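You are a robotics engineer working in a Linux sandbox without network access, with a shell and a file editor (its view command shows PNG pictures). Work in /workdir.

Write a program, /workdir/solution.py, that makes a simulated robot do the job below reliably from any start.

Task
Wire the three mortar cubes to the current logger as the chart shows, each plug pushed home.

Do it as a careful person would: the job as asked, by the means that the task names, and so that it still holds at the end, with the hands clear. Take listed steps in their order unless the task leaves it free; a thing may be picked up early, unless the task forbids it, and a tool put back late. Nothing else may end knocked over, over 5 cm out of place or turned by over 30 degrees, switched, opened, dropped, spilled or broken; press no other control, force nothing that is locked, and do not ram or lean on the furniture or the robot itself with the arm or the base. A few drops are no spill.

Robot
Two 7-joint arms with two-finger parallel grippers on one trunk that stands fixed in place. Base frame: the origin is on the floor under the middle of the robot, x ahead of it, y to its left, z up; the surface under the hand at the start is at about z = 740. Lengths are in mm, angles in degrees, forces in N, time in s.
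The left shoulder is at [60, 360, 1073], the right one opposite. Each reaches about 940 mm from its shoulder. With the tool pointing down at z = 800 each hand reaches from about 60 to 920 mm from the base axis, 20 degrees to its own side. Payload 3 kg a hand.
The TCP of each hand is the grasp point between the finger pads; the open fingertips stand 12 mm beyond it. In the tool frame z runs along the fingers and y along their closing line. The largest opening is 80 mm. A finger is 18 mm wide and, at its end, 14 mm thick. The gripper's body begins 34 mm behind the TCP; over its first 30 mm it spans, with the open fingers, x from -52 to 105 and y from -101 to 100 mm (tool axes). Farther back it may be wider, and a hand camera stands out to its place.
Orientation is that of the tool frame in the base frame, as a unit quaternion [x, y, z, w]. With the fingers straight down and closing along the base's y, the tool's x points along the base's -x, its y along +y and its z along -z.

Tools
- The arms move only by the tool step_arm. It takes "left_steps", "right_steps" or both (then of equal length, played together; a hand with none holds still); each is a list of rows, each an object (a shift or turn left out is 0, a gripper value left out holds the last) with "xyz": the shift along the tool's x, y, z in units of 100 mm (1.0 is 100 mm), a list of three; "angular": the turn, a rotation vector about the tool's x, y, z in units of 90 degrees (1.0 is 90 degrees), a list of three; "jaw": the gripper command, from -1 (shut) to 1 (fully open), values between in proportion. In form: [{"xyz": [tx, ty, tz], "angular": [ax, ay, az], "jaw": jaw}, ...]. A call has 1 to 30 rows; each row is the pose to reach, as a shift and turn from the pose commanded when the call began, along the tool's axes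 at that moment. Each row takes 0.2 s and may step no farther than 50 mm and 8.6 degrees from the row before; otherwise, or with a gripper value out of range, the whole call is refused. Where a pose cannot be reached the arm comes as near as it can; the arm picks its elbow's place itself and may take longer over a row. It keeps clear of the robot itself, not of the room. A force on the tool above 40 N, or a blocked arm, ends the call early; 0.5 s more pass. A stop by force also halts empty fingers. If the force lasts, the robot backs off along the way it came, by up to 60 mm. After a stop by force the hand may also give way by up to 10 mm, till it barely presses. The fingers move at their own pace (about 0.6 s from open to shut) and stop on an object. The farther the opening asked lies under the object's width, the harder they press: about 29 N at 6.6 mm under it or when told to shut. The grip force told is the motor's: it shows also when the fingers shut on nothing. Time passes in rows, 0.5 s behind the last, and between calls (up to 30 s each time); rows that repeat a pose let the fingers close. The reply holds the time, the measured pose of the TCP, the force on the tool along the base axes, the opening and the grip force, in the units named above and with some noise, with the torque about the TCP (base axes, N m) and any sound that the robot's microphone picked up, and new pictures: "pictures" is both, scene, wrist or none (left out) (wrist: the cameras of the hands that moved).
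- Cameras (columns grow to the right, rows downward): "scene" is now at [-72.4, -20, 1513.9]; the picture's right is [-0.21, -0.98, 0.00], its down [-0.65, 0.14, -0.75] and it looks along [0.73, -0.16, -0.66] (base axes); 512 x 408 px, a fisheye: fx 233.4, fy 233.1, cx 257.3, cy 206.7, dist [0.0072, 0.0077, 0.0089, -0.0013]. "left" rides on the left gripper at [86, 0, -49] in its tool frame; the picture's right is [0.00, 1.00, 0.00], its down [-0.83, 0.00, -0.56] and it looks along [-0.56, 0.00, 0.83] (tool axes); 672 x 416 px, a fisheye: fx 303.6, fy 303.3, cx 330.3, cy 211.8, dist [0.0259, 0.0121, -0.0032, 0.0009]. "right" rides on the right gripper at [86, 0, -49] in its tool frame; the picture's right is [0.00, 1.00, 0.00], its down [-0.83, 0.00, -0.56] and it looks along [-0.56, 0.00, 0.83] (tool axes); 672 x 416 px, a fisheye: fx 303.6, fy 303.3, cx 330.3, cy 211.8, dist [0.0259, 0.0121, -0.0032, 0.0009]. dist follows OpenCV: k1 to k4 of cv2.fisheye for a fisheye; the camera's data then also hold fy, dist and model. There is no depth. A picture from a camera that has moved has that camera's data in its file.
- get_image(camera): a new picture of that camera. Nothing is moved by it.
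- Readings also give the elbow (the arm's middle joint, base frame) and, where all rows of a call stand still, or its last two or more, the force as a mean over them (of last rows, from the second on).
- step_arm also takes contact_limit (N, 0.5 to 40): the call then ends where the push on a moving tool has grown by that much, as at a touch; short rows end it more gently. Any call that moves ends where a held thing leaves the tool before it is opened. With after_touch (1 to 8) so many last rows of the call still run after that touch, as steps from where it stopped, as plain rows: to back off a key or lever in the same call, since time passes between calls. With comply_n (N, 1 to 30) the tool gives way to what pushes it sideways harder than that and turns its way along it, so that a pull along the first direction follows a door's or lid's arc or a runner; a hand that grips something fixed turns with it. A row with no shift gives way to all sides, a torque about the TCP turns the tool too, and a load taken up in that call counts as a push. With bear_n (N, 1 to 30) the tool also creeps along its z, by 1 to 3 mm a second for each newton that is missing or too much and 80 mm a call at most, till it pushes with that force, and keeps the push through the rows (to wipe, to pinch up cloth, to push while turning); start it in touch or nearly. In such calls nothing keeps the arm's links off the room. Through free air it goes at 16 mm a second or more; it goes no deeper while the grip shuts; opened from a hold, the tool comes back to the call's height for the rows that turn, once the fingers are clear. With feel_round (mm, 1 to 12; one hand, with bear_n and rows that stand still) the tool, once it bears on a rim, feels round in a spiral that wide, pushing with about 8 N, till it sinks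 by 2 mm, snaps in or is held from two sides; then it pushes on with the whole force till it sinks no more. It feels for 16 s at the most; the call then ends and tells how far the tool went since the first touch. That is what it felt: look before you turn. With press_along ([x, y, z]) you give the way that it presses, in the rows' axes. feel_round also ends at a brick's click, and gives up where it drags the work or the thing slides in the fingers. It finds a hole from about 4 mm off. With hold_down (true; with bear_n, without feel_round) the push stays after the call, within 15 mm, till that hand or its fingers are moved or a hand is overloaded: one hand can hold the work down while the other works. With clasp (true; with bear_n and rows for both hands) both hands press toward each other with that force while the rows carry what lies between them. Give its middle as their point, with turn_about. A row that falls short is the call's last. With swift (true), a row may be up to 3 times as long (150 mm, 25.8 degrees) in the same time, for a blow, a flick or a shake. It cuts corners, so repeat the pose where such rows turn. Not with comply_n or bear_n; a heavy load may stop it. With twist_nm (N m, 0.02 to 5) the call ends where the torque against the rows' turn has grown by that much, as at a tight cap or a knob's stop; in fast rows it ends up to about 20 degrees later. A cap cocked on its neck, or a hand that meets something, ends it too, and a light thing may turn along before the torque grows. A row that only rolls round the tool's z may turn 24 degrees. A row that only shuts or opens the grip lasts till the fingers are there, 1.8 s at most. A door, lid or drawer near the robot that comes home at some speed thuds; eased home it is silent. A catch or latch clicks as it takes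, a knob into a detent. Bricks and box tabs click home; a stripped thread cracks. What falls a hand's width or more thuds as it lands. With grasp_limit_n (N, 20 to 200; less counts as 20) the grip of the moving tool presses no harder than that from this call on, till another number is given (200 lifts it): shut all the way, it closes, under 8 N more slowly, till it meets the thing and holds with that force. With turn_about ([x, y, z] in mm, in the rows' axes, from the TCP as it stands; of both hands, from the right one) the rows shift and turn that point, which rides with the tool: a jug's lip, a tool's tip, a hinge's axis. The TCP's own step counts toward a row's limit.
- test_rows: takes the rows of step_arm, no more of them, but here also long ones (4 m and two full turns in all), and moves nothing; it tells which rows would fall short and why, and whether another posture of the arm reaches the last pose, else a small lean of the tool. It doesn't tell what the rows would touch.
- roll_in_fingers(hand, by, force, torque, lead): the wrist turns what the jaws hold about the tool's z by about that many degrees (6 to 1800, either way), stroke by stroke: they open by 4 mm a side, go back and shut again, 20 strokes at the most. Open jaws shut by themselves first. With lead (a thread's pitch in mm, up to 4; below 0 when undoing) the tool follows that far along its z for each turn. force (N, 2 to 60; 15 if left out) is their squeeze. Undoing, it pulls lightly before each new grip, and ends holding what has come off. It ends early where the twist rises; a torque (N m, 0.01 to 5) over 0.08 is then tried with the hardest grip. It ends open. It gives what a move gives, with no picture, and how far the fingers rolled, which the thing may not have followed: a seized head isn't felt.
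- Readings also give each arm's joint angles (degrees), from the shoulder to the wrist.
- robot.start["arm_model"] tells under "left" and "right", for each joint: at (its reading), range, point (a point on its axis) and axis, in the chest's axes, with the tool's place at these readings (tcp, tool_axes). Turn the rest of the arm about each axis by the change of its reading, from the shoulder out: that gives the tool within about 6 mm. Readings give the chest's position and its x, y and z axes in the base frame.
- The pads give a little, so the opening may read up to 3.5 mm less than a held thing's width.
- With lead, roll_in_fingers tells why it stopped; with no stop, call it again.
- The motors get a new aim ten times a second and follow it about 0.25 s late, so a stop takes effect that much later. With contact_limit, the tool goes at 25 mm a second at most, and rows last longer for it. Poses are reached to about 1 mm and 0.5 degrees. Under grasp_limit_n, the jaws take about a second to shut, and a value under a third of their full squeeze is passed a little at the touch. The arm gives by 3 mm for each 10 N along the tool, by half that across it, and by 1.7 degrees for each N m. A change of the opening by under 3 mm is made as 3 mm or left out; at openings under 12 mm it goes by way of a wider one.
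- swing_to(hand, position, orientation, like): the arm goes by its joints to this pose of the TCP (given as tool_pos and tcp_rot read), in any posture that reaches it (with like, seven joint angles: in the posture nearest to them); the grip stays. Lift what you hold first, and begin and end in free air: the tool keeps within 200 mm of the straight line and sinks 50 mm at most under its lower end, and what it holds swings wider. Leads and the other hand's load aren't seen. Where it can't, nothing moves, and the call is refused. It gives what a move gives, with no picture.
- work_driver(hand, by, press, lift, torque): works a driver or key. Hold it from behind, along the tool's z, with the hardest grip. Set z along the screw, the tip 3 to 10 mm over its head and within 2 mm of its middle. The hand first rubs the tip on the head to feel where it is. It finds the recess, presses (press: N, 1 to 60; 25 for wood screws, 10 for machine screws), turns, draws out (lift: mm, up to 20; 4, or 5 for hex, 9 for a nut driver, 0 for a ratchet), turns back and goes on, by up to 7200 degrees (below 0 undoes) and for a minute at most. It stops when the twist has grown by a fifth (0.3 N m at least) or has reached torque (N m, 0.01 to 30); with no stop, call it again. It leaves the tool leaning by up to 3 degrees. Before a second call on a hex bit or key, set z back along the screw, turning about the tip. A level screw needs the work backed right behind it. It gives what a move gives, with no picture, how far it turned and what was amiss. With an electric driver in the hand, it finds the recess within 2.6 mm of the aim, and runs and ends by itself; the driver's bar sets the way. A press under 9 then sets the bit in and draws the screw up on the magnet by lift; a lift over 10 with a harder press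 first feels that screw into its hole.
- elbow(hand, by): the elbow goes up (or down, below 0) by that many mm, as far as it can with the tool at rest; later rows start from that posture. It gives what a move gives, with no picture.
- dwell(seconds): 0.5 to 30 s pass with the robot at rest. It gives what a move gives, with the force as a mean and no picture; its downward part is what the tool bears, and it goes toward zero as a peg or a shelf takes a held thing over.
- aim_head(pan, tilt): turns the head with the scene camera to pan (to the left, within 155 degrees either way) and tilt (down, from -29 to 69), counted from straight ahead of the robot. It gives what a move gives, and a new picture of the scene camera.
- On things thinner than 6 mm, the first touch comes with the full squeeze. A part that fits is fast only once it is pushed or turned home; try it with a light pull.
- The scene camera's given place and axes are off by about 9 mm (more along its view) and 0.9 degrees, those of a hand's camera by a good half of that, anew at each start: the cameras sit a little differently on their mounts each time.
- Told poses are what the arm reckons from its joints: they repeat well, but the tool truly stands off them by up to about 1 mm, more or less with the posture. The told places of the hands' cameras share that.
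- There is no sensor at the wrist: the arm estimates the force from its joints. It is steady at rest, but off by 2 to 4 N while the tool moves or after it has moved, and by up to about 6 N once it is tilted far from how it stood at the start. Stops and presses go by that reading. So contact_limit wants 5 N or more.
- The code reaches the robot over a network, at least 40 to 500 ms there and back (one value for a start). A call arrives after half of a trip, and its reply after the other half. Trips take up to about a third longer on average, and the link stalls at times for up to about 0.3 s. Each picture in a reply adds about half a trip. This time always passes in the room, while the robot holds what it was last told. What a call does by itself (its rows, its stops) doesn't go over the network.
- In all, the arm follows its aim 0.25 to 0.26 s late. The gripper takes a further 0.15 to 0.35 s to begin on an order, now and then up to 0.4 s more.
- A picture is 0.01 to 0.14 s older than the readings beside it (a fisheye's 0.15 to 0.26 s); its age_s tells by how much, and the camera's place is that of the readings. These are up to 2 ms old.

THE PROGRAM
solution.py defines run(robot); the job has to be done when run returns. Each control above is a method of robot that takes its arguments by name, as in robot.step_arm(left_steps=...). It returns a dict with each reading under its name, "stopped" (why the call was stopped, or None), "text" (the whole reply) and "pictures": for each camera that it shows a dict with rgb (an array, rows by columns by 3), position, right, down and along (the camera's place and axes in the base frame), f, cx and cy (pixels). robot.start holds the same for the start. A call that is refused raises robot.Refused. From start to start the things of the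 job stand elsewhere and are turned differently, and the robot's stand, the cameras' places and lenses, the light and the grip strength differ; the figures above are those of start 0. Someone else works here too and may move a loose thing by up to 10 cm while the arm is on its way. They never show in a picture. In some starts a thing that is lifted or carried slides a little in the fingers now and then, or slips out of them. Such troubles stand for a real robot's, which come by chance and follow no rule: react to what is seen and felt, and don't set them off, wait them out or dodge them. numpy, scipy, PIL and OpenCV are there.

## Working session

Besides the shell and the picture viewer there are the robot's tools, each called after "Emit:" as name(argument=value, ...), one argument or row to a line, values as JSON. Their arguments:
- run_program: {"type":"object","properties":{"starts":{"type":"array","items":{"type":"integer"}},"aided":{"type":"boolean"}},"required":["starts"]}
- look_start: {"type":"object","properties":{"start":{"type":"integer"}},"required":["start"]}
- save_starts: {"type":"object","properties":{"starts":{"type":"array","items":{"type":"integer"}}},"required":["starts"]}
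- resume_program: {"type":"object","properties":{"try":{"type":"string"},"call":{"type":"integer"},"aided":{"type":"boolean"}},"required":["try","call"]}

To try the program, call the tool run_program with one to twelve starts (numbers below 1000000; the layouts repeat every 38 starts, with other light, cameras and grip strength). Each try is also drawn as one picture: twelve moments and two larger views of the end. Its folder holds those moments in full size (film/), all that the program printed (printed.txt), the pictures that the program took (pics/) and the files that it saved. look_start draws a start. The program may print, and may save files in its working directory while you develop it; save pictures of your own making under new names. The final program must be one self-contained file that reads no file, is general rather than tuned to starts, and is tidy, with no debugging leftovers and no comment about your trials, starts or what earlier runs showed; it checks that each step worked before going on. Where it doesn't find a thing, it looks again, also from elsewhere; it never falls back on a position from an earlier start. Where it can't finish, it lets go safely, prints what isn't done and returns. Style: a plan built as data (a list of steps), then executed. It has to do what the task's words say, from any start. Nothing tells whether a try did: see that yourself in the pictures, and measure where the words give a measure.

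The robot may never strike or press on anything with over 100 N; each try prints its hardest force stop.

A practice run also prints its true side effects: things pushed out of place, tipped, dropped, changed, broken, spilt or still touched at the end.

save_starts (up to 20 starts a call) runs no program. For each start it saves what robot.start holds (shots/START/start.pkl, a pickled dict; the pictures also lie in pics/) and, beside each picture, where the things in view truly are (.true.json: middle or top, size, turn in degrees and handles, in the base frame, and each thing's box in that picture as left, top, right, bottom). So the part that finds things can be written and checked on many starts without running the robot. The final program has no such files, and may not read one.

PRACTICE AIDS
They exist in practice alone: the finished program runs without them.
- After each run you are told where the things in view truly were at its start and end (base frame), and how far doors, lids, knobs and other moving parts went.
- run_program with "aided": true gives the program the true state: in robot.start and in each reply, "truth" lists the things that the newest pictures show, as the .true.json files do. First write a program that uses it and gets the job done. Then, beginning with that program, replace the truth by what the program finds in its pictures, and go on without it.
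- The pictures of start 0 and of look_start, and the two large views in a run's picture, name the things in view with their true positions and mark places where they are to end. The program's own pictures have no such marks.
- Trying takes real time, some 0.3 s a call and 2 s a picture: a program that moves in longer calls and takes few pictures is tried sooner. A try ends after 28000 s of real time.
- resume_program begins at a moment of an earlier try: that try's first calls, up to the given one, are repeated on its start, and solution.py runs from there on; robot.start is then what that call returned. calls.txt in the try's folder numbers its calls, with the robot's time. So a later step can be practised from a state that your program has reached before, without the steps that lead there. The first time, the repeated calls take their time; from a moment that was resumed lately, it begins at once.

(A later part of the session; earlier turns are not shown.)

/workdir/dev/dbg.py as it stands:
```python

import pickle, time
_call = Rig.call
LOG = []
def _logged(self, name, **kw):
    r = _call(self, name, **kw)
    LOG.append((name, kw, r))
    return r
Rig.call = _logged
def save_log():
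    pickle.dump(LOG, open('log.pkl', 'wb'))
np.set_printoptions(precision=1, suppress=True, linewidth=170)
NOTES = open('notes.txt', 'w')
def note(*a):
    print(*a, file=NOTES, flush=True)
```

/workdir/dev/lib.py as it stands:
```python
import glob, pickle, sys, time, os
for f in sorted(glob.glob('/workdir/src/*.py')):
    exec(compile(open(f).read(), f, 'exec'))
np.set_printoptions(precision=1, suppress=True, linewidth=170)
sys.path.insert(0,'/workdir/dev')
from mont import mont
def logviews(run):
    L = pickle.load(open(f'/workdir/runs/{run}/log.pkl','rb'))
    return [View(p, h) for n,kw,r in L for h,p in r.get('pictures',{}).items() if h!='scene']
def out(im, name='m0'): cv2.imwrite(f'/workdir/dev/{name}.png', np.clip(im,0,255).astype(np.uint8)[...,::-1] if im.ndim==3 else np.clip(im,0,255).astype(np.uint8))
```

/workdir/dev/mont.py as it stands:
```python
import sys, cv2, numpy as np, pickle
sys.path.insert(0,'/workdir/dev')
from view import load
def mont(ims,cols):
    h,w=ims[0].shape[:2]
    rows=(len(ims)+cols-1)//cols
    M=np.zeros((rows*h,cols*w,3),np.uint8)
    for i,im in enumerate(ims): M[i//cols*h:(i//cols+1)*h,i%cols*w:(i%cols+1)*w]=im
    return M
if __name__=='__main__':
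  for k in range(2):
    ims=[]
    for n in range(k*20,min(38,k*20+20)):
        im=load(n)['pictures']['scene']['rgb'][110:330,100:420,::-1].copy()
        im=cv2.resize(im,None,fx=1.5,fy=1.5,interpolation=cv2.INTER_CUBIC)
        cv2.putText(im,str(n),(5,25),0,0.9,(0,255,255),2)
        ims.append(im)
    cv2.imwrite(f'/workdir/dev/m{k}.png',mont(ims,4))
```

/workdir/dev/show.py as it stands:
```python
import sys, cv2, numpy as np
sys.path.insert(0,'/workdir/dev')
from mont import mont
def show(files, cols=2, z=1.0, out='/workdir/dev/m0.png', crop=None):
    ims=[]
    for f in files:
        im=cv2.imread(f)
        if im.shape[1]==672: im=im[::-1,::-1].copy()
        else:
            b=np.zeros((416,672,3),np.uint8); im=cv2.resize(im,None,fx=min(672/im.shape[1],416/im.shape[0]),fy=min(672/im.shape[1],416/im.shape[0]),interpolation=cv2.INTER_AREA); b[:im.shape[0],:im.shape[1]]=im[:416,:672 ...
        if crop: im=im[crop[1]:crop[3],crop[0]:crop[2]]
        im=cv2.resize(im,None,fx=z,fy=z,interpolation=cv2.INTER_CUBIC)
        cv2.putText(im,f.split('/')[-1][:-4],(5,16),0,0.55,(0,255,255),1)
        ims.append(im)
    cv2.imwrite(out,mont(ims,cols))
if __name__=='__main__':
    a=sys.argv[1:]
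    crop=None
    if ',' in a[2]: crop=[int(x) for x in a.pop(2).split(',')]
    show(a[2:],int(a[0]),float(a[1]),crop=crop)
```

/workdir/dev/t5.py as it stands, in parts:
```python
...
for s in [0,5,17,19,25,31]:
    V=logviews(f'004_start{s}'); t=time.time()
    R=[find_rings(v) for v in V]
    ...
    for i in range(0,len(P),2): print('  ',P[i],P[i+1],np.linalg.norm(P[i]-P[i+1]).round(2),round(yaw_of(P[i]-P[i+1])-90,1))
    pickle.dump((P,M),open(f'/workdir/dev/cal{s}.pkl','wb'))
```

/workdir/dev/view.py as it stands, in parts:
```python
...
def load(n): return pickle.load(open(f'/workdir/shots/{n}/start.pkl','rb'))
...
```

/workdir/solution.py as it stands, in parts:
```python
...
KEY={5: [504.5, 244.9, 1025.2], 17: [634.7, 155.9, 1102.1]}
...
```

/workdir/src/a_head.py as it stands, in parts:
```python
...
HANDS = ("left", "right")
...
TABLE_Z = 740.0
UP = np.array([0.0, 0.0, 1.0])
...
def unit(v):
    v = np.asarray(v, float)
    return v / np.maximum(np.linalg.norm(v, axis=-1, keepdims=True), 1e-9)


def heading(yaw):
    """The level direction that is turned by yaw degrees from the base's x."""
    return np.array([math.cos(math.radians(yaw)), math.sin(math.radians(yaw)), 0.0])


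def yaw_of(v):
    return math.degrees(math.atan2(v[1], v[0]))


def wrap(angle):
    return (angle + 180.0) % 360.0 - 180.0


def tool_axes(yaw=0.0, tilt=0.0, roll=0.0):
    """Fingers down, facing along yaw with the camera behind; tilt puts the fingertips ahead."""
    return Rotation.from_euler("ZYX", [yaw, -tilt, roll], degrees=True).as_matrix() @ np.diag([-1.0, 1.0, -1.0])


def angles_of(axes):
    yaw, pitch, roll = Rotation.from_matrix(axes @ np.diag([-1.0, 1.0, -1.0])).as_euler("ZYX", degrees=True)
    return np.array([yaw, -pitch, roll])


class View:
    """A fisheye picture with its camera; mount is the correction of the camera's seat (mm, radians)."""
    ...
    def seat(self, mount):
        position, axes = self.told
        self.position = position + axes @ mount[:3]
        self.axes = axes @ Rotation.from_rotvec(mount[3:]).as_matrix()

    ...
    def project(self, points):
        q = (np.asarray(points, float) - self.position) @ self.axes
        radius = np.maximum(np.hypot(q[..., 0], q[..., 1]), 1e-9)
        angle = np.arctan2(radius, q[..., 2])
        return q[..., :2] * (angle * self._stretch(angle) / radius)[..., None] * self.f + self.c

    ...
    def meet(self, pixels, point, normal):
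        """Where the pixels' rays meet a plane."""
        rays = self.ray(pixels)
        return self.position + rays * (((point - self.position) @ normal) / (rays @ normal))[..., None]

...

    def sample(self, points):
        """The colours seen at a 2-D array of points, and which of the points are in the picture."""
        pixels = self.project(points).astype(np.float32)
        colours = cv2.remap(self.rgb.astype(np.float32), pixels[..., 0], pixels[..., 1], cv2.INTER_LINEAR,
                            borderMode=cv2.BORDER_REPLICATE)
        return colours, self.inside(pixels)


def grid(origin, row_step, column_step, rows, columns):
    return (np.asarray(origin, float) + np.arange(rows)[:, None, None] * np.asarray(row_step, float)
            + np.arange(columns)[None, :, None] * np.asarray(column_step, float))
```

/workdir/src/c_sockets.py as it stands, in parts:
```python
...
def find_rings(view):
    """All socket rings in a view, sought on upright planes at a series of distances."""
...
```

```bash
cd /workdir && cat > src/b_rig.py <<'E'

# ---------------------------------------------------------------- motion

class Rig:
    """The robot with its latest readings; poses are (position, (yaw, tilt, roll)) in the base frame."""

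    def __init__(self, robot):
        self.robot = robot
        self.state = robot.start
        self.mount = {hand: np.zeros(6) for hand in HANDS}
        self.aim = {hand: (self.position(hand), self.axes(hand)) for hand in HANDS}

    def call(self, name, **arguments):
        reply = getattr(self.robot, name)(**arguments)
        if "left_tool_pos" in reply:
            self.state = reply
        return reply

    def position(self, hand):
        return np.array(self.state[hand + "_tool_pos"], float)

    def axes(self, hand):
        return Rotation.from_quat(self.state[hand + "_tcp_rot"]).as_matrix()

    def width(self, hand):
        return float(self.state[hand + "_gripper_width"])

    def force(self, hand):
        return np.array(self.state[hand + "_contact_force"], float)

    def _poses(self, hand, path, step):
        """Poses a row apart along a path; a position or angles of None stay as they were."""
        position, angles = self.aim[hand][0], angles_of(self.aim[hand][1])
        poses = []
        for goal, turn in path:
            goal = position if goal is None else np.asarray(goal, float)
            turn = angles if turn is None else np.asarray(turn, float)
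            count = max(1, math.ceil(np.linalg.norm(goal - position) / step),
                        math.ceil(np.linalg.norm(turn - angles) / 7.5))
            for share in np.arange(1, count + 1) / count:
                poses.append((position + share * (goal - position), tool_axes(*(angles + share * (turn - angles)))))
            position, angles = goal, turn
        return poses

    def _rows(self, hand, poses, opening):
        position, axes = self.aim[hand]
        rows = [{"xyz": ((goal - position) @ axes / 100.0).tolist(),
                 "angular": (Rotation.from_matrix(axes.T @ turned).as_rotvec(degrees=True) / 90.0).tolist()}
                for goal, turned in poses]
        return rows if opening is None else [dict(row, jaw=opening / 40.0 - 1.0) for row in rows]

    def _follow(self, hand, pose, lost):
        """Keeps track of the commanded pose, which rows count from, leaning on the measured one."""
        position, axes = pose
        share = 1.0 if lost else 0.3 if np.linalg.norm(self.force(hand)) < 5.0 else 0.0
        if share and np.linalg.norm(self.position(hand) - position) > 3.0:
            share = 1.0
        slip = Rotation.from_matrix(axes.T @ self.axes(hand)).as_rotvec()
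        self.aim[hand] = (position + share * (self.position(hand) - position),
                          axes @ Rotation.from_rotvec(share * slip).as_matrix())

    def go(self, paths, step=42.0, opening=None, rest=0, look=False, **options):
        """Moves one or both hands along their paths, then rests for some rows; gives the last reply."""
        poses = {hand: self._poses(hand, path, step) for hand, path in paths.items()}
        count = max(map(len, poses.values())) + rest + (1 if look else 0)
        poses = {hand: some + some[-1:] * (count - len(some)) for hand, some in poses.items()}
        turning = any(turn is not None for path in paths.values() for _, turn in path)
        size = 20 if turning else 30
        for first in range(0, count, size):
            part = {hand: some[first:first + size] for hand, some in poses.items()}
            rows = {hand + "_steps": self._rows(hand, some, opening) for hand, some in part.items()}
            pictures = "wrist" if look and first + size >= count else "none"
            reply = self.call("step_arm", pictures=pictures, **rows, **options)
            for hand, some in part.items():
                self._follow(hand, some[-1], lost=bool(reply["stopped"]) or "bear_n" in options)
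            if reply["stopped"]:
                break
        return reply

    def move(self, hand, position=None, angles=None, **options):
        return self.go({hand: [(position, angles)]}, **options)

    def shift(self, hand, by, **options):
        return self.move(hand, self.aim[hand][0] + by, **options)

    def press(self, hand, along, force, rows, **options):
        """Lets the tool creep along a direction till it bears with that force."""
        along = (unit(along) @ self.aim[hand][1]).tolist()
        return self.move(hand, rest=rows - 1, bear_n=force, press_along=along, **options)

    def view(self, hand, reply=None):
        if reply is None or hand not in reply["pictures"]:
            reply = self.call("get_image", camera=hand)
        return View(reply["pictures"][hand], hand, self.mount[hand])

    def look(self, poses, **options):
        """Brings hands to their poses and gives their cameras' views."""
        reply = self.go({hand: [pose] for hand, pose in poses.items()}, look=True, **options)
        return [self.view(hand, reply) for hand in poses]

E
python3 - <<'E'
import pickle
key={s:pickle.load(open(f'shots/{s}/start.pkl','rb'))['left_tool_pos'] for s in (0,19,31,4,26)}
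open('dev/e5.py','w').write(f"KEY={key}\n"+'''
def run(robot):
    rig = Rig(robot)
    s=min(KEY,key=lambda k:np.linalg.norm(np.array(KEY[k])-robot.start['left_tool_pos']))
    def st(tag, h):
        r = rig.state
        note(tag, 't', r['t'], rig.position(h), angles_of(rig.axes(h)), 'F', rig.force(h), 'w', rig.width(h), [l[:200] for l in r['text'].split('\\n') if not l.startswith(('left_','right_','chest','head','t:','left joints','right joints'))])
    if s in (31,4,26):
        for i in range(6): rig.call('dwell',seconds=30)
        return
    if s==19:
        h='right'; m=np.array([691.7,-242,800.]); yaw=-30.7
        for k in range(3):
            n=heading(yaw); p=m-n*22+UP*5
            rig.go({h:[(p-30*n+100*UP,(yaw,20,0)),(p,None)]},opening=0,look=True); st('at',h)
            rig.press(h,n,20,15); st('pressed',h)
            rig.move(h,rest=1); st('rest',h)
            rig.shift(h,-n*20,step=10); st('back',h)
            v=rig.look({h:(m+[-90,0,70],(0,0,0))},opening=80)[0]
            R=[r for r in find_rings(v)]
            Q=[v.meet(r['pixel'],UP*800,UP) for r in R]; Q=sorted([q for q in Q if abs(q[1]-m[1])<60],key=lambda q:-q[1]); note(Q)
            m=(Q[0]+Q[1])/2; yaw=yaw_of(Q[0]-Q[1])-90; note(m,yaw)
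        # drag back
        p=m+heading(yaw)*65+UP*62
        rig.go({h:[(p+UP*60-[40,0,0],(0,10,0)),(p+UP*40,None),(p,None)]},opening=0,look=True); st('over',h)
        rig.press(h,-UP,22,8); st('down',h)
        rig.shift(h,np.array([-25.,0,0]),step=3,bear_n=22,press_along=(-UP@rig.aim[h][1]).tolist()); st('dragged',h)
        rig.shift(h,UP*40,step=10)
        v=rig.look({h:(m+[-110,0,70],(0,0,0))},opening=80)[0]
        note([v.meet(r['pixel'],UP*800,UP) for r in find_rings(v)])
        save_log(); return
    h='right'
    m=np.array([690.5,-78,785.]); n=heading(1)
    rig.go({'left':[((450,380,1000),(0,0,0))],h:[(m-50*n+100*UP,(0,20,0)),(m-22*n,None)]},opening=0); st('at',h)
    rig.press(h,n,25,15); st('pressed',h)
    rig.shift(h,-n*20,step=10); st('back',h)
    for yaw,tilt,d in ((0,0,70),(0,10,60),(0,20,55),(-90,10,125),(90,10,125)):
        p=np.array([709.-d,-85,762])
        rig.go({h:[(rig.position(h)+UP*110-n*20,None),(p+UP*110,(yaw,tilt,0)),(p,None)]},step=30)
        rig.shift(h,n*55,step=2,contact_limit=6); st(f'touch {yaw} {tilt}',h)
        rig.shift(h,-n*15,step=8)
    rig.go({h:[(rig.position(h)+UP*110,None),((450,-130,850),(0,32,0)),((450,-130,795),None)]},step=30)
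    rig.shift(h,-UP*45,step=2,contact_limit=6); st('camera low',h)
    rig.go({h:[(rig.position(h)+UP*100,None),((450,-380,1000),(0,0,0))]},step=30)
    h='left'
    # rake the plug at (648,1) by its tail
    p=np.array([648+8+22,40,756.])
    rig.go({h:[((600,40,900),(0,0,0))]},opening=0,look=True)
    rig.go({h:[(p+UP*100,(0,15,0)),(p+UP*5,None)]},step=30)
    rig.shift(h,-UP*12,step=2,contact_limit=5); st('table',h)
    rig.shift(h,UP*1.2,rest=1); st('up',h)
    rig.shift(h,-n*45,step=8,look=True); st('raked',h)
    rig.go({h:[(rig.position(h)+UP*60,None),((600,40,900),(0,0,0))]},look=True)
    save_log()
''')
E
cat src/a_head.py src/b_rig.py src/c_sockets.py dev/dbg.py dev/e5.py > solution.py
```

```text
(no output)
```

Emit:
run_program(
  starts=[0,19,31,4,26],
)

```text
start 0: the program ran to its end; ended at 67 s after 29 calls; force stops 2, the hardest at 105 N; side effects: none; picture: runs/007_start0/film.png
truly, at the start (base frame, mm): red lead middle [423.0, 198.0, 742.0]; red plug middle [421.0, 4.0, 746.0], turned 6.0 degrees; red plug middle [461.0, 8.0, 746.0], turned 6.0 degrees; black lead middle [524.0, 205.0, 742.0]; black plug middle [515.0, 12.0, 746.0], turned 3.0 degrees; black plug middle [555.0, 14.0, 746.0], turned 3.0 degrees; red lead middle [624.0, 194.0, 742.0]; red plug middle [610.0, 11.0, 746.0], turned -14.0 degrees; red plug middle [648.0, 1.0, 746.0], turned -14.0 degrees; black lead middle [537.0, -249.0, 742.0]; black plug middle [520.0, -56.0, 746.0], turned -1.0 degrees; black plug middle [560.0, -56.0, 746.0], turned 0.0 degrees; red lead middle [512.0, -339.0, 743.0]; red plug middle [509.0, -145.0, 746.0], turned -5.0 degrees; red plug middle [549.0, -149.0, 746.0], turned -5.0 degrees; black lead middle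 [598.0, -373.0, 742.0]
truly, at the end (base frame, mm): red lead middle [423.0, 198.0, 742.0]; red plug middle [421.0, 4.0, 746.0], turned 6.0 degrees; red plug middle [461.0, 8.0, 746.0], turned 6.0 degrees; black lead middle [524.0, 205.0, 742.0]; black plug middle [515.0, 12.0, 746.0], turned 3.0 degrees; black plug middle [555.0, 14.0, 746.0], turned 3.0 degrees; red lead middle [624.0, 194.0, 742.0]; red plug middle [610.0, 11.0, 746.0], turned -14.0 degrees; red plug middle [648.0, 1.0, 746.0], turned -14.0 degrees; black lead middle [537.0, -249.0, 742.0]; black plug middle [520.0, -56.0, 746.0], turned -1.0 degrees; black plug middle [555.0, -56.0, 746.0], turned 1.0 degrees; red lead middle [512.0, -339.0, 743.0]; red plug middle [509.0, -145.0, 746.0], turned -5.0 degrees; red plug middle [549.0, -149.0, 746.0], turned -5.0 degrees; black lead middle [598.0, -373.0, 742.0]

start 19: the program ran to its end; ended at 38 s after 20 calls; force stops 1, the hardest at 40 N; side effects: none; picture: runs/007_start19/film.png
truly, at the start (base frame, mm): red lead middle [364.0, 234.0, 701.0]; red plug middle [445.0, 79.0, 746.0], turned 30.0 degrees; red plug middle [477.0, 100.0, 746.0], turned 16.0 degrees; black lead middle [548.0, 217.0, 742.0]; black plug middle [498.0, 31.0, 746.0], turned -9.0 degrees; black plug middle [537.0, 24.0, 746.0], turned -9.0 degrees; red lead middle [664.0, 165.0, 768.0]; red plug middle [591.0, 13.0, 746.0], turned -32.0 degrees; red plug middle [625.0, -8.0, 746.0], turned -46.0 degrees; black lead middle [559.0, -355.0, 743.0]; black plug middle [447.0, -198.0, 746.0], turned -57.0 degrees; black plug middle [482.0, -176.0, 746.0], turned 112.0 degrees; red lead middle [492.0, -375.0, 743.0]; red plug middle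 [525.0, -186.0, 746.0], turned -111.0 degrees; red plug middle [566.0, -197.0, 746.0], turned -19.0 degrees; black lead middle [637.0, -310.0, 743.0]
truly, at the end (base frame, mm): red lead middle [364.0, 234.0, 701.0]; red plug middle [445.0, 79.0, 746.0], turned 30.0 degrees; red plug middle [477.0, 100.0, 746.0], turned 16.0 degrees; black lead middle [548.0, 217.0, 742.0]; black plug middle [498.0, 31.0, 746.0], turned -9.0 degrees; black plug middle [537.0, 24.0, 746.0], turned -9.0 degrees; red lead middle [664.0, 165.0, 768.0]; red plug middle [591.0, 13.0, 746.0], turned -32.0 degrees; red plug middle [625.0, -8.0, 746.0], turned -46.0 degrees; black lead middle [559.0, -355.0, 743.0]; black plug middle [447.0, -198.0, 746.0], turned -57.0 degrees; black plug middle [482.0, -176.0, 746.0], turned 112.0 degrees; red lead middle [492.0, -375.0, 743.0]; red plug middle [525.0, -186.0, 746.0], turned -111.0 degrees; red plug middle [566.0, -197.0, 746.0], turned -19.0 degrees; black lead middle [637.0, -310.0, 743.0]

start 31: the program ran to its end; ended at 184 s after 6 calls; force stops 0; side effects: none; picture: runs/007_start31/film.png
truly, at the start (base frame, mm): red lead middle [257.0, 222.0, 683.0]; red plug middle [336.0, 79.0, 746.0], turned -144.0 degrees; red plug middle [366.0, 103.0, 746.0], turned -136.0 degrees; black lead middle [485.0, 338.0, 742.0]; black plug middle [466.0, 146.0, 746.0], turned 3.0 degrees; black plug middle [506.0, 146.0, 746.0], turned 11.0 degrees; red lead middle [496.0, 196.0, 742.0]; red plug middle [473.0, 2.0, 746.0], turned 20.0 degrees; red plug middle [511.0, 15.0, 746.0], turned 20.0 degrees; black lead middle [383.0, -231.0, 743.0]; black plug middle [338.0, -43.0, 746.0], turned 7.0 degrees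; black plug middle [378.0, -37.0, 746.0], turned 9.0 degrees; red lead middle [366.0, -356.0, 743.0]; red plug middle [420.0, -170.0, 746.0], turned -109.0 degrees; red plug middle [456.0, -186.0, 746.0], turned -30.0 degrees; black lead middle [473.0, -244.0, 743.0]
truly, at the end (base frame, mm): red lead middle [256.0, 220.0, 678.0]; red plug middle [332.0, 76.0, 746.0], turned -138.0 degrees; red plug middle [364.0, 102.0, 746.0], turned -137.0 degrees; black lead middle [485.0, 338.0, 742.0]; black plug middle [466.0, 146.0, 746.0], turned 3.0 degrees; black plug middle [506.0, 146.0, 746.0], turned 11.0 degrees; red lead middle [496.0, 196.0, 742.0]; red plug middle [473.0, 2.0, 746.0], turned 20.0 degrees; red plug middle [511.0, 15.0, 746.0], turned 20.0 degrees; black lead middle [383.0, -231.0, 743.0]; black plug middle [338.0, -43.0, 746.0], turned 7.0 degrees; black plug middle [378.0, -37.0, 746.0], turned 9.0 degrees; red lead middle [366.0, -356.0, 743.0]; red plug middle [420.0, -170.0, 746.0], turned -109.0 degrees; red plug middle [456.0, -186.0, 746.0], turned -30.0 degrees; black lead middle [473.0, -244.0, 743.0]

start 4: the program ran to its end; ended at 183 s after 6 calls; force stops 0; side effects: none; picture: runs/007_start4/film.png
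truly, at the start (base frame, mm): red lead middle [398.0, 285.0, 669.0]; red plug middle [492.0, 171.0, 746.0], turned 37.0 degrees; red plug middle [518.0, 199.0, 746.0], turned 51.0 degrees; black lead middle [590.0, 346.0, 744.0]; black plug middle [572.0, 161.0, 746.0], turned 10.0 degrees; black plug middle [609.0, 151.0, 746.0], turned 8.0 degrees; red lead middle [631.0, 307.0, 743.0]; red plug middle [690.0, 124.0, 746.0], turned 24.0 degrees; red plug middle [728.0, 139.0, 746.0], turned 25.0 degrees; black lead middle [383.0, -40.0, 630.0]; black plug middle [463.0, 45.0, 748.0], turned 119.0 degrees; black plug middle [484.0, 21.0, 746.0], turned 138.0 degrees; red lead middle [691.0, -122.0, 744.0]; red plug middle [593.0, 34.0, 746.0], turned 23.0 degrees; red plug middle [629.0, 50.0, 746.0], turned 25.0 degrees; black lead middle [644.0, -224.0, 742.0]
truly, at the end (base frame, mm): red lead middle [398.0, 285.0, 669.0]; red plug middle [492.0, 171.0, 746.0], turned 37.0 degrees; red plug middle [518.0, 199.0, 746.0], turned 51.0 degrees; black lead middle [590.0, 346.0, 744.0]; black plug middle [572.0, 161.0, 746.0], turned 10.0 degrees; black plug middle [609.0, 151.0, 746.0], turned 8.0 degrees; red lead middle [631.0, 307.0, 743.0]; red plug middle [690.0, 124.0, 746.0], turned 24.0 degrees; red plug middle [728.0, 139.0, 746.0], turned 25.0 degrees; black lead middle [383.0, -40.0, 630.0]; black plug middle [463.0, 45.0, 748.0], turned 119.0 degrees; black plug middle [484.0, 21.0, 746.0], turned 138.0 degrees; red lead middle [691.0, -122.0, 744.0]; red plug middle [593.0, 34.0, 746.0], turned 23.0 degrees; red plug middle [629.0, 50.0, 746.0], turned 25.0 degrees; black lead middle [644.0, -224.0, 742.0]

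start 26: the program ran to its end; ended at 185 s after 6 calls; force stops 0; side effects: none; picture: runs/007_start26/film.png
truly, at the start (base frame, mm): red lead middle [338.0, 155.0, 646.0]; red plug middle [426.0, 61.0, 746.0], turned 45.0 degrees; red plug middle [451.0, 89.0, 746.0], turned 54.0 degrees; black lead middle [543.0, 233.0, 743.0]; black plug middle [516.0, 35.0, 746.0], turned -2.0 degrees; black plug middle [559.0, 49.0, 746.0], turned 5.0 degrees; red lead middle [599.0, 215.0, 743.0]; red plug middle [584.0, 26.0, 746.0], turned -3.0 degrees; red plug middle [625.0, 19.0, 746.0], turned 4.0 degrees; black lead middle [404.0, -250.0, 742.0]; black plug middle [434.0, -59.0, 746.0], turned -15.0 degrees; black plug middle [473.0, -70.0, 746.0], turned -15.0 degrees; red lead middle [461.0, -335.0, 742.0]; red plug middle [516.0, -150.0, 746.0], turned -22.0 degrees; red plug middle [553.0, -165.0, 746.0], turned -22.0 degrees; black lead middle [595.0, -257.0, 742.0]
truly, at the end (base frame, mm): red lead middle [338.0, 155.0, 646.0]; red plug middle [426.0, 61.0, 746.0], turned 45.0 degrees; red plug middle [451.0, 89.0, 746.0], turned 54.0 degrees; black lead middle [543.0, 233.0, 743.0]; black plug middle [516.0, 35.0, 746.0], turned -2.0 degrees; black plug middle [559.0, 49.0, 746.0], turned 5.0 degrees; red lead middle [599.0, 215.0, 743.0]; red plug middle [584.0, 26.0, 746.0], turned -3.0 degrees; red plug middle [625.0, 19.0, 746.0], turned 4.0 degrees; black lead middle [404.0, -250.0, 742.0]; black plug middle [434.0, -59.0, 746.0], turned -15.0 degrees; black plug middle [473.0, -70.0, 746.0], turned -15.0 degrees; red lead middle [461.0, -335.0, 742.0]; red plug middle [516.0, -150.0, 746.0], turned -22.0 degrees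; red plug middle [553.0, -165.0, 746.0], turned -22.0 degrees; black lead middle [595.0, -257.0, 742.0]
```

```bash
cd /workdir; cat runs/007*/notes.txt | cut -c1-300;  python3 dev/show.py 3 1.0 $(ls runs/007_start0/pics/*.png | tail -n 3) $(ls runs/007_start19/pics/*.png | tail -n 3)
```

```text
at t 3.0 [668.  -78.3 785. ] [ 0.1 19.9 -0. ] F [-0.3 -1.9  0.2] w 0.0 []
pressed t 4.7 [679.8 -76.7 785.2] [ 0.5 19.2 -0.1] F [-5.6 -2.4 -0.7] w 10.1 ['stops so far: 1, the hardest at 40 N', 'stopped in row 6 (right hand): the force on the tool passed its limit at 40 N (the readings are from after the stop); the commanded pose is now the measured one']
back t 6.0 [659.7 -78.  785.8] [ 0.4 19.6 -0.1] F [ 0.  -2.2 -0.9] w 0.0 ['stops so far: 1, the hardest at 40 N']
touch 0 0 t 10.2 [640.6 -85.1 762.7] [0.2 0.3 0.2] F [-1.7 -2.1  0.7] w 0.0 ['stops so far: 1, the hardest at 40 N', "stopped in row 3 (right hand): the force on the tool changed by as much as was asked; the commanded pose now lies on the row's line, as far along as the tool got"]
touch 0 10 t 15.1 [650.6 -83.6 766.6] [-0.  11.4  0.1] F [-1.3 -1.3 -0.5] w 0.0 ['stops so far: 1, the hardest at 40 N', "stopped in row 2 (right hand): the force on the tool changed by as much as was asked; the commanded pose now lies on the row's line, as far along as the tool got"]
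touch 0 20 t 21.1 [665.1 -86.1 762.7] [ 0.  20.2  0. ] F [-2.  -2.3  0.9] w 0.0 ['stops so far: 1, the hardest at 40 N', "stopped in row 8 (right hand): the force on the tool changed by as much as was asked; the commanded pose now lies on the row's line, as far along as the tool got"]
touch -90 10 t 29.5 [591.  -84.7 762.1] [-89.9  10.   -0.3] F [-0.2 -2.1 -0.3] w 0.0 ['stops so far: 1, the hardest at 40 N', "stopped in row 6 (right hand): the force on the tool changed by as much as was asked; the commanded pose now lies on the row's line, as far along as the tool got"]
touch 90 10 t 40.5 [592.5 -84.4 761.7] [89.8  9.7 -0.4] F [-2.1 -2.2  0.2] w 0.0 ['stops so far: 1, the hardest at 40 N', "stopped in row 7 (right hand): the force on the tool changed by as much as was asked; the commanded pose now lies on the row's line, as far along as the tool got"]
camera low t 51.4 [ 450.6 -130.8  755.6] [-0.1 31.7  0.5] F [-2.3 -2.7  1.5] w 0.0 ['stops so far: 1, the hardest at 40 N', "stopped in row 22 (right hand): the force on the tool changed by as much as was asked; the commanded pose now lies on the row's line, as far along as the tool got"]
table t 61.7 [677.9  40.2 769.1] [ 0.3 15.1 -0.1] F [-1.1 -0.4  1.1] w 0.0 ['stops so far: 2, the hardest at 105 N', "stopped in row 3 (left hand): the force on the tool changed by as much as was asked; the commanded pose now lies on the row's line, as far along as the tool got"]
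up t 62.8 [678.4  40.  770.1] [ 0.1 15.1 -0.3] F [-0.8 -0.2  0.1] w 0.0 ['stops so far: 2, the hardest at 105 N']
raked t 64.9 [633.7  38.7 770.1] [ 0.1 15.1 -0.3] F [1.5 0.3 1.6] w 0.0 ['stops so far: 2, the hardest at 105 N']
at t 2.4 [ 673.1 -231.   804.8] [-30.8  19.8  -0. ] F [ 1.   1.  -0.5] w 0.0 []
pressed t 6.3 [ 697.  -242.7  804.9] [-29.8  19.4  -0.2] F [-18.9  11.1   3.2] w 0.0 []
rest t 7.3 [ 697.  -242.7  804.9] [-29.8  19.4  -0.2] F [-18.7  11.    3.3] w 0.0 []
back t 8.3 [ 686.6 -239.   804.7] [-30.9  19.8  -0. ] F [ 1.3  0.9 -1.6] w 0.0 []
[array([ 713.1, -237.3,  800. ]), array([ 693.1, -276.4,  800. ])]
[ 703.1 -256.9  800. ] -27.124447226585417
at t 12.8 [ 683.6 -247.3  804.9] [-27.2  20.2   0.1] F [ 1.1 -0.4 -0.8] w 0.0 []
pressed t 16.4 [ 696.  -252.6  802.6] [-26.5  19.4  -0.2] F [-18.2   7.9   0.2] w 0.0 []
rest t 17.5 [ 696.  -252.6  802.6] [-26.5  19.4  -0.2] F [-18.2   7.8   0.1] w 0.0 []
back t 18.5 [ 685.3 -248.1  805.2] [-27.1  20.2   0.2] F [ 1.1  1.4 -0.4] w 0.0 []
[array([ 711.5, -245.4,  800. ]), array([ 693.2, -285.3,  800. ])]
[ 702.4 -265.3  800. ] -24.6843763549156
at t 22.9 [ 682.2 -256.6  803.9] [-24.7  19.8  -0.1] F [ 0.8  1.5 -0.8] w 0.0 []
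pressed t 24.3 [ 692.4 -260.4  803.9] [-24.7  19.8  -0.1] F [ 0.1  1.4 -0.2] w 9.9 ['stops so far: 1, the hardest at 40 N', 'stopped in row 4 (right hand): the force on the tool passed its limit at 40 N (the readings are from after the stop); the commanded pose is now the measured one']
rest t 25.3 [ 692.5 -260.3  804.2] [-24.7  19.8  -0.1] F [-0.2  1.3 -0.2] w 0.0 ['stops so far: 1, the hardest at 40 N']
back t 26.3 [ 674.1 -252.1  804.4] [-24.9  19.8   0. ] F [ 3.1  0.8 -0.8] w 0.0 ['stops so far: 1, the hardest at 40 N']
[array([ 712. , -245.5,  800. ]), array([ 693.4, -285.4,  800. ])]
[ 702.7 -265.4  800. ] -24.94102628282036
over t 30.4 [ 762.1 -293.   861.5] [-0.1  9.8 -0.1] F [-0.2 -1.  -0.6] w 0.0 ['stops so far: 1, the hardest at 40 N']
down t 32.6 [ 762.2 -293.7  854.3] [-0.1 10.1  0. ] F [-4.9 -1.5 22.2] w 0.0 ['stops so far: 1, the hardest at 40 N']
dragged t 35.1 [ 743.9 -293.2  854.4] [-0.1 11.1  0. ] F [14.9 -0.6 21. ] w 0.0 ['stops so far: 1, the hardest at 40 N']
[array([ 661.7, -116. ,  800. ]), array([ 688.5, -285.6,  800. ]), array([ 659.4, -154.3,  800. ]), array([ 706.3, -245.4,  800. ])]
```

View /workdir/dev/m0.png

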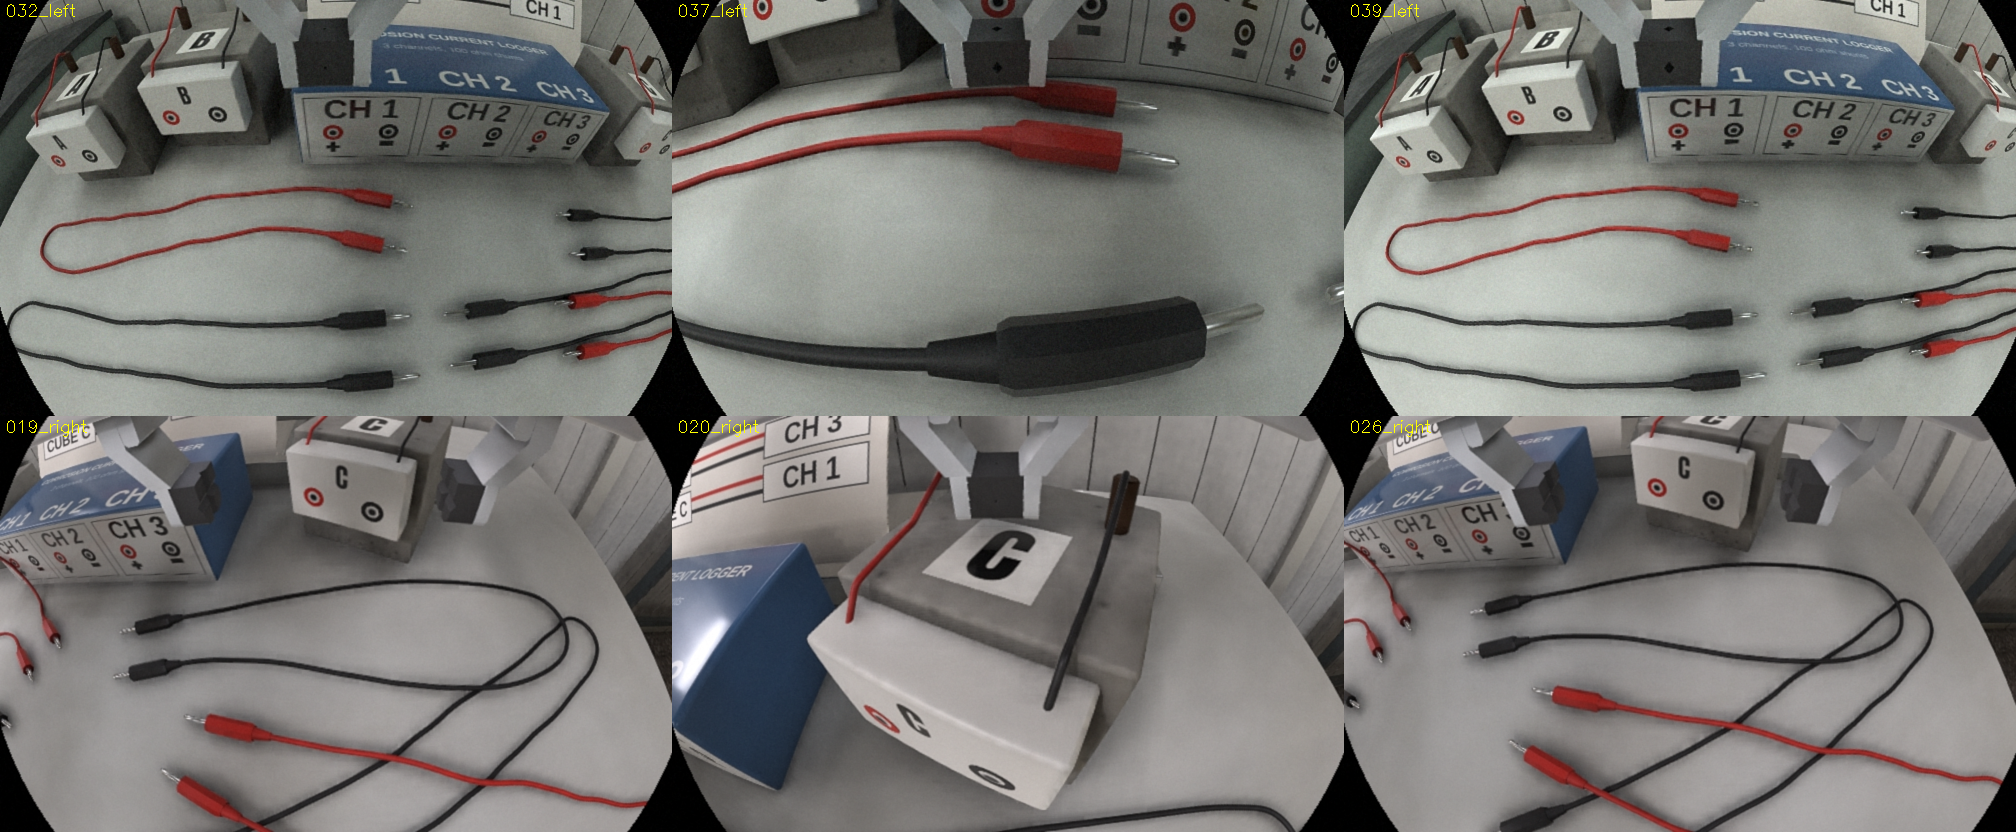

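```bash
cd /workdir && cat > src/d_plugs.py <<'E'

# ---------------------------------------------------------------- leads

COLOURS = ("red", "black")
PLUG_RADIUS = 5.5
PLUG_Z = TABLE_Z + PLUG_RADIUS
BODY_LENGTH = 30.0              # a plug's place is the middle of its body
PIN_LENGTH = 18.0
CONE_LENGTH = 11.0


class Plan:
    """A view laid flat on the table, with how red and how black each spot is against the top."""

    def __init__(self, view, low, high, hidden=(), cell=1.0):
        self.view, self.cell, self.low = view, cell, np.array(low[:2], float)
        rows, columns = ((np.array(high[:2]) - self.low) / cell).astype(int)
        self.points = grid((*self.low, PLUG_Z), (cell, 0, 0), (0, cell, 0), rows, columns)
        rgb, seen = view.sample(self.points)
        self.rgb = cv2.GaussianBlur(rgb, (0, 0), 0.5 / cell)
        covered = np.zeros(seen.shape, np.uint8)
        for corners in hidden:
            cv2.fillConvexPoly(covered, cv2.convexHull(self.cells(corners)[:, ::-1].round().astype(np.int32)), 1)
        self.seen = seen & (covered == 0) & ~view.behind_fingers(self.points)
        size = int(27 / cell) | 1
        smooth = cv2.GaussianBlur(rgb, (0, 0), 1.5 / cell)
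        level = cv2.morphologyEx(smooth[..., 1], cv2.MORPH_CLOSE, cv2.getStructuringElement(cv2.MORPH_ELLIPSE, (size, size)))
        level = np.maximum(cv2.GaussianBlur(level, (0, 0), 2.0 / cell), 1.0)
        bright = np.percentile(level[self.seen], 80) if self.seen.any() else 255.0
        self.table = self.seen & (level > 0.5 * bright)
        bare = self.table & (smooth[..., 1] > 0.9 * level) & (level > 0.8 * bright)
        cast = np.median(smooth[bare][:, 0] / smooth[bare][:, 1]) if bare.any() else 1.0
        green, red = self.rgb[..., 1] / level, self.rgb[..., 0] / (level * cast)
        dark = np.clip((0.85 - green) / 0.45, 0, 1)
        redness = np.clip(((red - green) / (1.02 - np.minimum(green, 0.9)) - 0.15) / 0.2, 0, 1)
        self.shade = green
        self.mask = {"red": dark * redness * self.table, "black": dark * (1 - redness) * self.table}
        self.dark = dark * self.table

    def cells(self, points):
        """Row and column at which the camera sees these points."""
        eye = self.view.position
        offset = np.asarray(points, float) - eye
        flat = eye[:2] + offset[..., :2] * ((PLUG_Z - eye[2]) / np.minimum(offset[..., 2:], -5.0))
        return (flat - self.low) / self.cell

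    def read(self, layer, points):
        cells = self.cells(points)
        return ndimage.map_coordinates(layer, [cells[..., 0], cells[..., 1]], order=1, output=np.float32)


def plug_outline(places, axes, eye):
    """Points just inside and just outside the outlines of plugs as seen from eye, and points on their bodies."""
    sight = unit(places - eye)
    side = unit(np.cross(axes, sight))
    along = np.sum(axes * sight, -1, keepdims=True)
    slant = along / np.sqrt(np.maximum(1 - along ** 2, 0.05))
    half, margin = BODY_LENGTH / 2, 1.4
    flank = [(s, sign * PLUG_RADIUS, 0, sign, 0) for s in np.linspace(-half + 2, half - 2, 7) for sign in (-1, 1)]
    cone = [(-half - s, sign * (4.3 - 0.19 * s), 0, sign, 0) for s in (5.0, 7.5, 10.0) for sign in (-1, 1)]
    front = [(half, w, 1, 0, math.sqrt(PLUG_RADIUS ** 2 - w ** 2)) for w in (-4.2, -3.6, -3.0, 3.0, 3.6, 4.2)]
    body = [(s, w, 0, 0, 0) for s in np.linspace(-half + 2, half - 2, 5) for w in (-2.5, 0, 2.5)]
    s, w, out_s, out_w, bulge = np.array(flank + cone + front + body).T
    s = s + bulge * np.abs(slant)
    edge = places[..., None, :] + s[..., None] * axes[..., None, :] + w[:, None] * side[..., None, :]
    outward = ((out_s * np.sqrt(1 + slant ** 2))[..., None] * axes[..., None, :]
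               + out_w[:, None] * side[..., None, :]) * margin
    count = len(flank + cone + front)
    return (edge - outward)[..., :count, :], (edge + outward)[..., :count, :], edge[..., count:, :]


def plug_score(plan, colour, places, axes):
    """How well plugs of a colour with these places and axes fit a plan: about 1 for a free plug."""
    inner, outer, body = plug_outline(places, axes, plan.view.position)
    own = plan.mask[colour]
    edges = plan.read(own, inner) - plan.read(own, outer)
    filled = 0.6 * plan.read(own, body) + 0.4 * plan.read(plan.dark, body)
    return (0.4 * edges[..., :14].mean(-1) + 0.25 * edges[..., 14:20].mean(-1) + 0.35 * edges[..., 20:].mean(-1)
            - 1.5 * (1 - filled.mean(-1)))


def level_axes(yaws):
    yaws = np.radians(yaws)
    return np.stack([np.cos(yaws), np.sin(yaws), np.zeros_like(yaws)], -1)


def refine_plug(plan, colour, place, yaw):
    """Climbs from a rough pose of a lying plug to the one that fits best."""
    moves = np.array(list(itertools.product((-1, 0, 1), repeat=3)), float)
    for size in (1.6, 1.6, 0.8, 0.8, 0.4, 0.4, 0.2):
        places = place + size * (1.5 * moves[:, :1] * heading(yaw) + 0.7 * moves[:, 1:2] * heading(yaw + 90))
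        yaws = yaw + 2.5 * size * moves[:, 2]
        scores = plug_score(plan, colour, places, level_axes(yaws))
        best = int(np.argmax(scores))
        place, yaw = places[best], yaws[best]
    return {"colour": colour, "place": place, "yaw": wrap(yaw), "score": float(scores[best]), "plan": plan}


def overlap(a, b):
    """Whether two plug fits lie on the same body."""
    offset = a["place"] - b["place"]
    return any(abs(offset @ heading(p["yaw"])) < 24 and abs(offset @ heading(p["yaw"] + 90)) < 8.5 for p in (a, b))


def distinct(plugs):
    kept = []
    for plug in sorted(plugs, key=lambda p: -p["score"]):
        if not any(overlap(plug, other) for other in kept):
            kept.append(plug)
    return kept


def find_plugs(plan, least=0.25):
    """The plugs that lie on the table in a plan."""
    plugs = []
    yaws = np.arange(0.0, 360.0, 10.0)
    for colour in COLOURS:
        thick = cv2.GaussianBlur(plan.mask[colour].astype(np.float32), (0, 0), 3.0 / plan.cell)
        spacing = int(round(2 / plan.cell))
        seeds = plan.points[::spacing, ::spacing][thick[::spacing, ::spacing] > 0.66]
        if len(seeds) > 1500:
            seeds = seeds[::len(seeds) // 1500 + 1]
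        if not len(seeds):
            continue
        scores = plug_score(plan, colour, np.repeat(seeds[:, None], len(yaws), 1),
                            np.repeat(level_axes(yaws)[None], len(seeds), 0))
        tried = []
        for index in np.argsort(-scores, axis=None)[:600]:
            seed, turn = np.unravel_index(index, scores.shape)
            if scores[seed, turn] < least - 0.3 or len(tried) > 40:
                break
            if all(np.linalg.norm(seeds[seed] - place) > 8 or abs(wrap(yaws[turn] - yaw)) > 35 for place, yaw in tried):
                tried.append((seeds[seed], yaws[turn]))
                plugs.append(refine_plug(plan, colour, seeds[seed], yaws[turn]))
    return distinct([plug for plug in plugs if plug["score"] > least])

E
python3 - <<'E'
s=open('/workdir/src/a_head.py').read()
s=s.replace('''    def sample(self, points):''','''    def behind_fingers(self, points):
        """Whether points lie in the part of the picture that the hand's own fingers can cover."""
        pixels = self.project(points) - self.c
        aside = np.abs(pixels[..., 0])
        return (pixels[..., 1] > 78.0 + 1.4 * np.maximum(aside - 190.0, 0.0))

    def sample(self, points):''')
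open('/workdir/src/a_head.py','w').write(s)
E
cat > dev/t6.py <<'E'
from lib import *
import json
def box(c,yaw,depth,half,top):
    return np.array([c+a*heading(yaw)+b*heading(yaw+90)+UP*(z-c[2]) for a in (-2,depth) for b in (-half,half) for z in (740,top)])
def draw(plan,plugs):
    im=plan.rgb.copy(); im[~plan.table]*=0.5; im=im.astype(np.uint8)
    for p in plugs:
        a=plan.cells(p['place']-15*heading(p['yaw']))[::-1]; b=plan.cells(p['place']+33*heading(p['yaw']))[::-1]
        cv2.arrowedLine(im,tuple(a.astype(int).tolist()),tuple(b.astype(int).tolist()),(0,255,0),1)
    im=im[::-1,::-1].copy()
    for p in plugs:
        a=np.array(im.shape[:2])[::-1]-plan.cells(p['place'])[::-1]
        cv2.putText(im,f"{p['score']:.2f}",(int(a[0])-12,int(a[1])-9),0,0.4,(0,0,255),1)
    return im
if __name__=='__main__':
  ims=[]
  for s in [0,5,17,19,25,31]:
    V=logviews(f'004_start{s}'); P,M=pickle.load(open(f'cal{s}.pkl','rb'))
    if len(P)>12: P=P[:12]
    hid=[box((P[i]+P[i+1])/2,yaw_of(P[i]-P[i+1])-90,125,52,850) for i in (0,2,10)]+[box((P[6]+P[7])/2,yaw_of(P[4]-P[9])-90,400,145,822)]
    T={tuple(t['centre']):t for c in ('left','right','scene') for t in json.load(open(f'/workdir/shots/{s}/pics/000_{c}.true.json'))['things'] if 'plug' in t['name']}
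    for v in V[16:18]:
        v.seat(M[v.hand]); t=time.time()
        pl=Plan(v,(P[6][0]-400,v.position[1]-330),(P[6][0]+30,v.position[1]+330),hid); pp=find_plugs(pl)
        e=[]
        for p in pp:
            c=p['place']+9*heading(p['yaw']); k=min(T,key=lambda k:np.linalg.norm(np.array(k)-c)); e.append((np.array(k)-c)@heading(p['yaw']))
            e.append((np.array(k)-c)@heading(p['yaw']+90))
        print(s,round(time.time()-t,2),np.array(e).reshape(-1,2).T.round(1).tolist())
        ims.append(draw(pl,pp))
  out(mont([i[:429,:659] for i in ims],3))
E
cd dev && python3 t6.py
```

```text
0 0.51 [[1.4, 1.4, 29.1, 29.3, 0.9, 0.3, -0.9, -0.4, -0.5, 0.5, 1.0, -0.4], [0.7, 1.0, 42.4, 82.3, 2.0, 2.2, -0.2, -1.5, 0.1, -0.0, -0.6, -0.5]]
0 0.45 [[-2.9, -2.8, 2.9, 2.6, -2.4, 31.7, -2.1, -2.2, 4.0, 4.0, 31.4], [-0.4, -0.8, 1.0, 1.1, -0.5, 43.2, -1.2, -1.1, 2.1, 2.0, 83.2]]
5 0.41 [[105.6, 0.3, -65.1, -0.8, -0.1, -1.2, 0.4, -0.9, 1.2, 0.7], [60.7, -0.4, 74.0, -0.4, 0.3, -0.3, 0.3, 0.3, 1.1, 1.1]]
5 0.42 [[-0.3, 0.6, 0.6, 103.9, -1.1, -1.7, 0.6, -66.9, -0.6, -0.4, -0.3, 0.3], [0.7, 1.3, 0.7, 61.9, 0.2, 0.3, 1.2, 73.3, 1.3, -0.2, -0.7, 2.0]]
17 0.69 [[-72.9, -13.7, 1.7, -1.8, -2.0, 0.4, 1.7, 1.1, 98.3, -115.4, -40.0, 130.0, 60.3, -4.0, -141.7], [2.4, 62.2, -0.3, 2.2, 2.8, 1.0, 0.4, 1.2, 408.7, 408.7, 408.7, 408.7, -408.7, -408.6, 408.6]]
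17 0.51 [[-14.7, -0.7, -0.6, 1.5, -1.1, -73.9, -0.3, -0.4, 1.4, -1.1, 1.2, 1.5], [62.4, 0.8, 0.1, 0.7, -0.0, 2.6, 0.0, -0.1, 0.8, 0.2, 0.4, 0.2]]
19 0.44 [[-58.5, -58.4, -0.1, -0.2, -0.3, 0.0, 0.9, 0.3, 1.4, 0.4, 3.2, 1.9], [48.2, 88.4, -0.7, 0.1, -0.0, -0.3, 0.0, 0.6, 0.7, 0.6, 0.9, 0.6]]
19 0.37 [[0.2, -0.1, -60.2, -60.2, -0.6, -1.1, -0.1, -0.2], [0.4, 0.4, 47.0, 87.4, 2.3, 1.8, 0.8, 0.1]]
25 0.37 [[44.3, 0.7, 0.7, -0.2, -0.4, -1.7, -0.2, 1.3, -0.0, 0.3, 0.1], [66.5, 1.4, 0.3, 0.6, 0.7, -1.0, 0.1, -1.6, 0.5, -2.6, -0.6]]
25 0.39 [[0.5, -0.3, -0.1, -0.4, -0.1, 0.2, -0.2, 0.0, 0.8], [0.2, -0.5, 0.4, 1.3, 0.1, -0.5, -0.0, -1.3, 0.5]]
31 0.49 [[64.4, 0.5, -0.7, -0.1, -0.0, -0.5, 65.7, -0.2, 1.8, 2.4], [33.7, 1.0, -1.0, -1.1, 1.8, -0.3, 72.9, 0.1, 3.4, 6.0]]
31 0.55 [[60.0, 60.9, -3.5, 2.2, 2.0, -3.4, 3.1, 2.2, 1.5, 1.6], [74.8, 34.7, 2.8, -1.1, -1.8, 1.4, -1.7, -1.1, -1.4, 1.2]]
```

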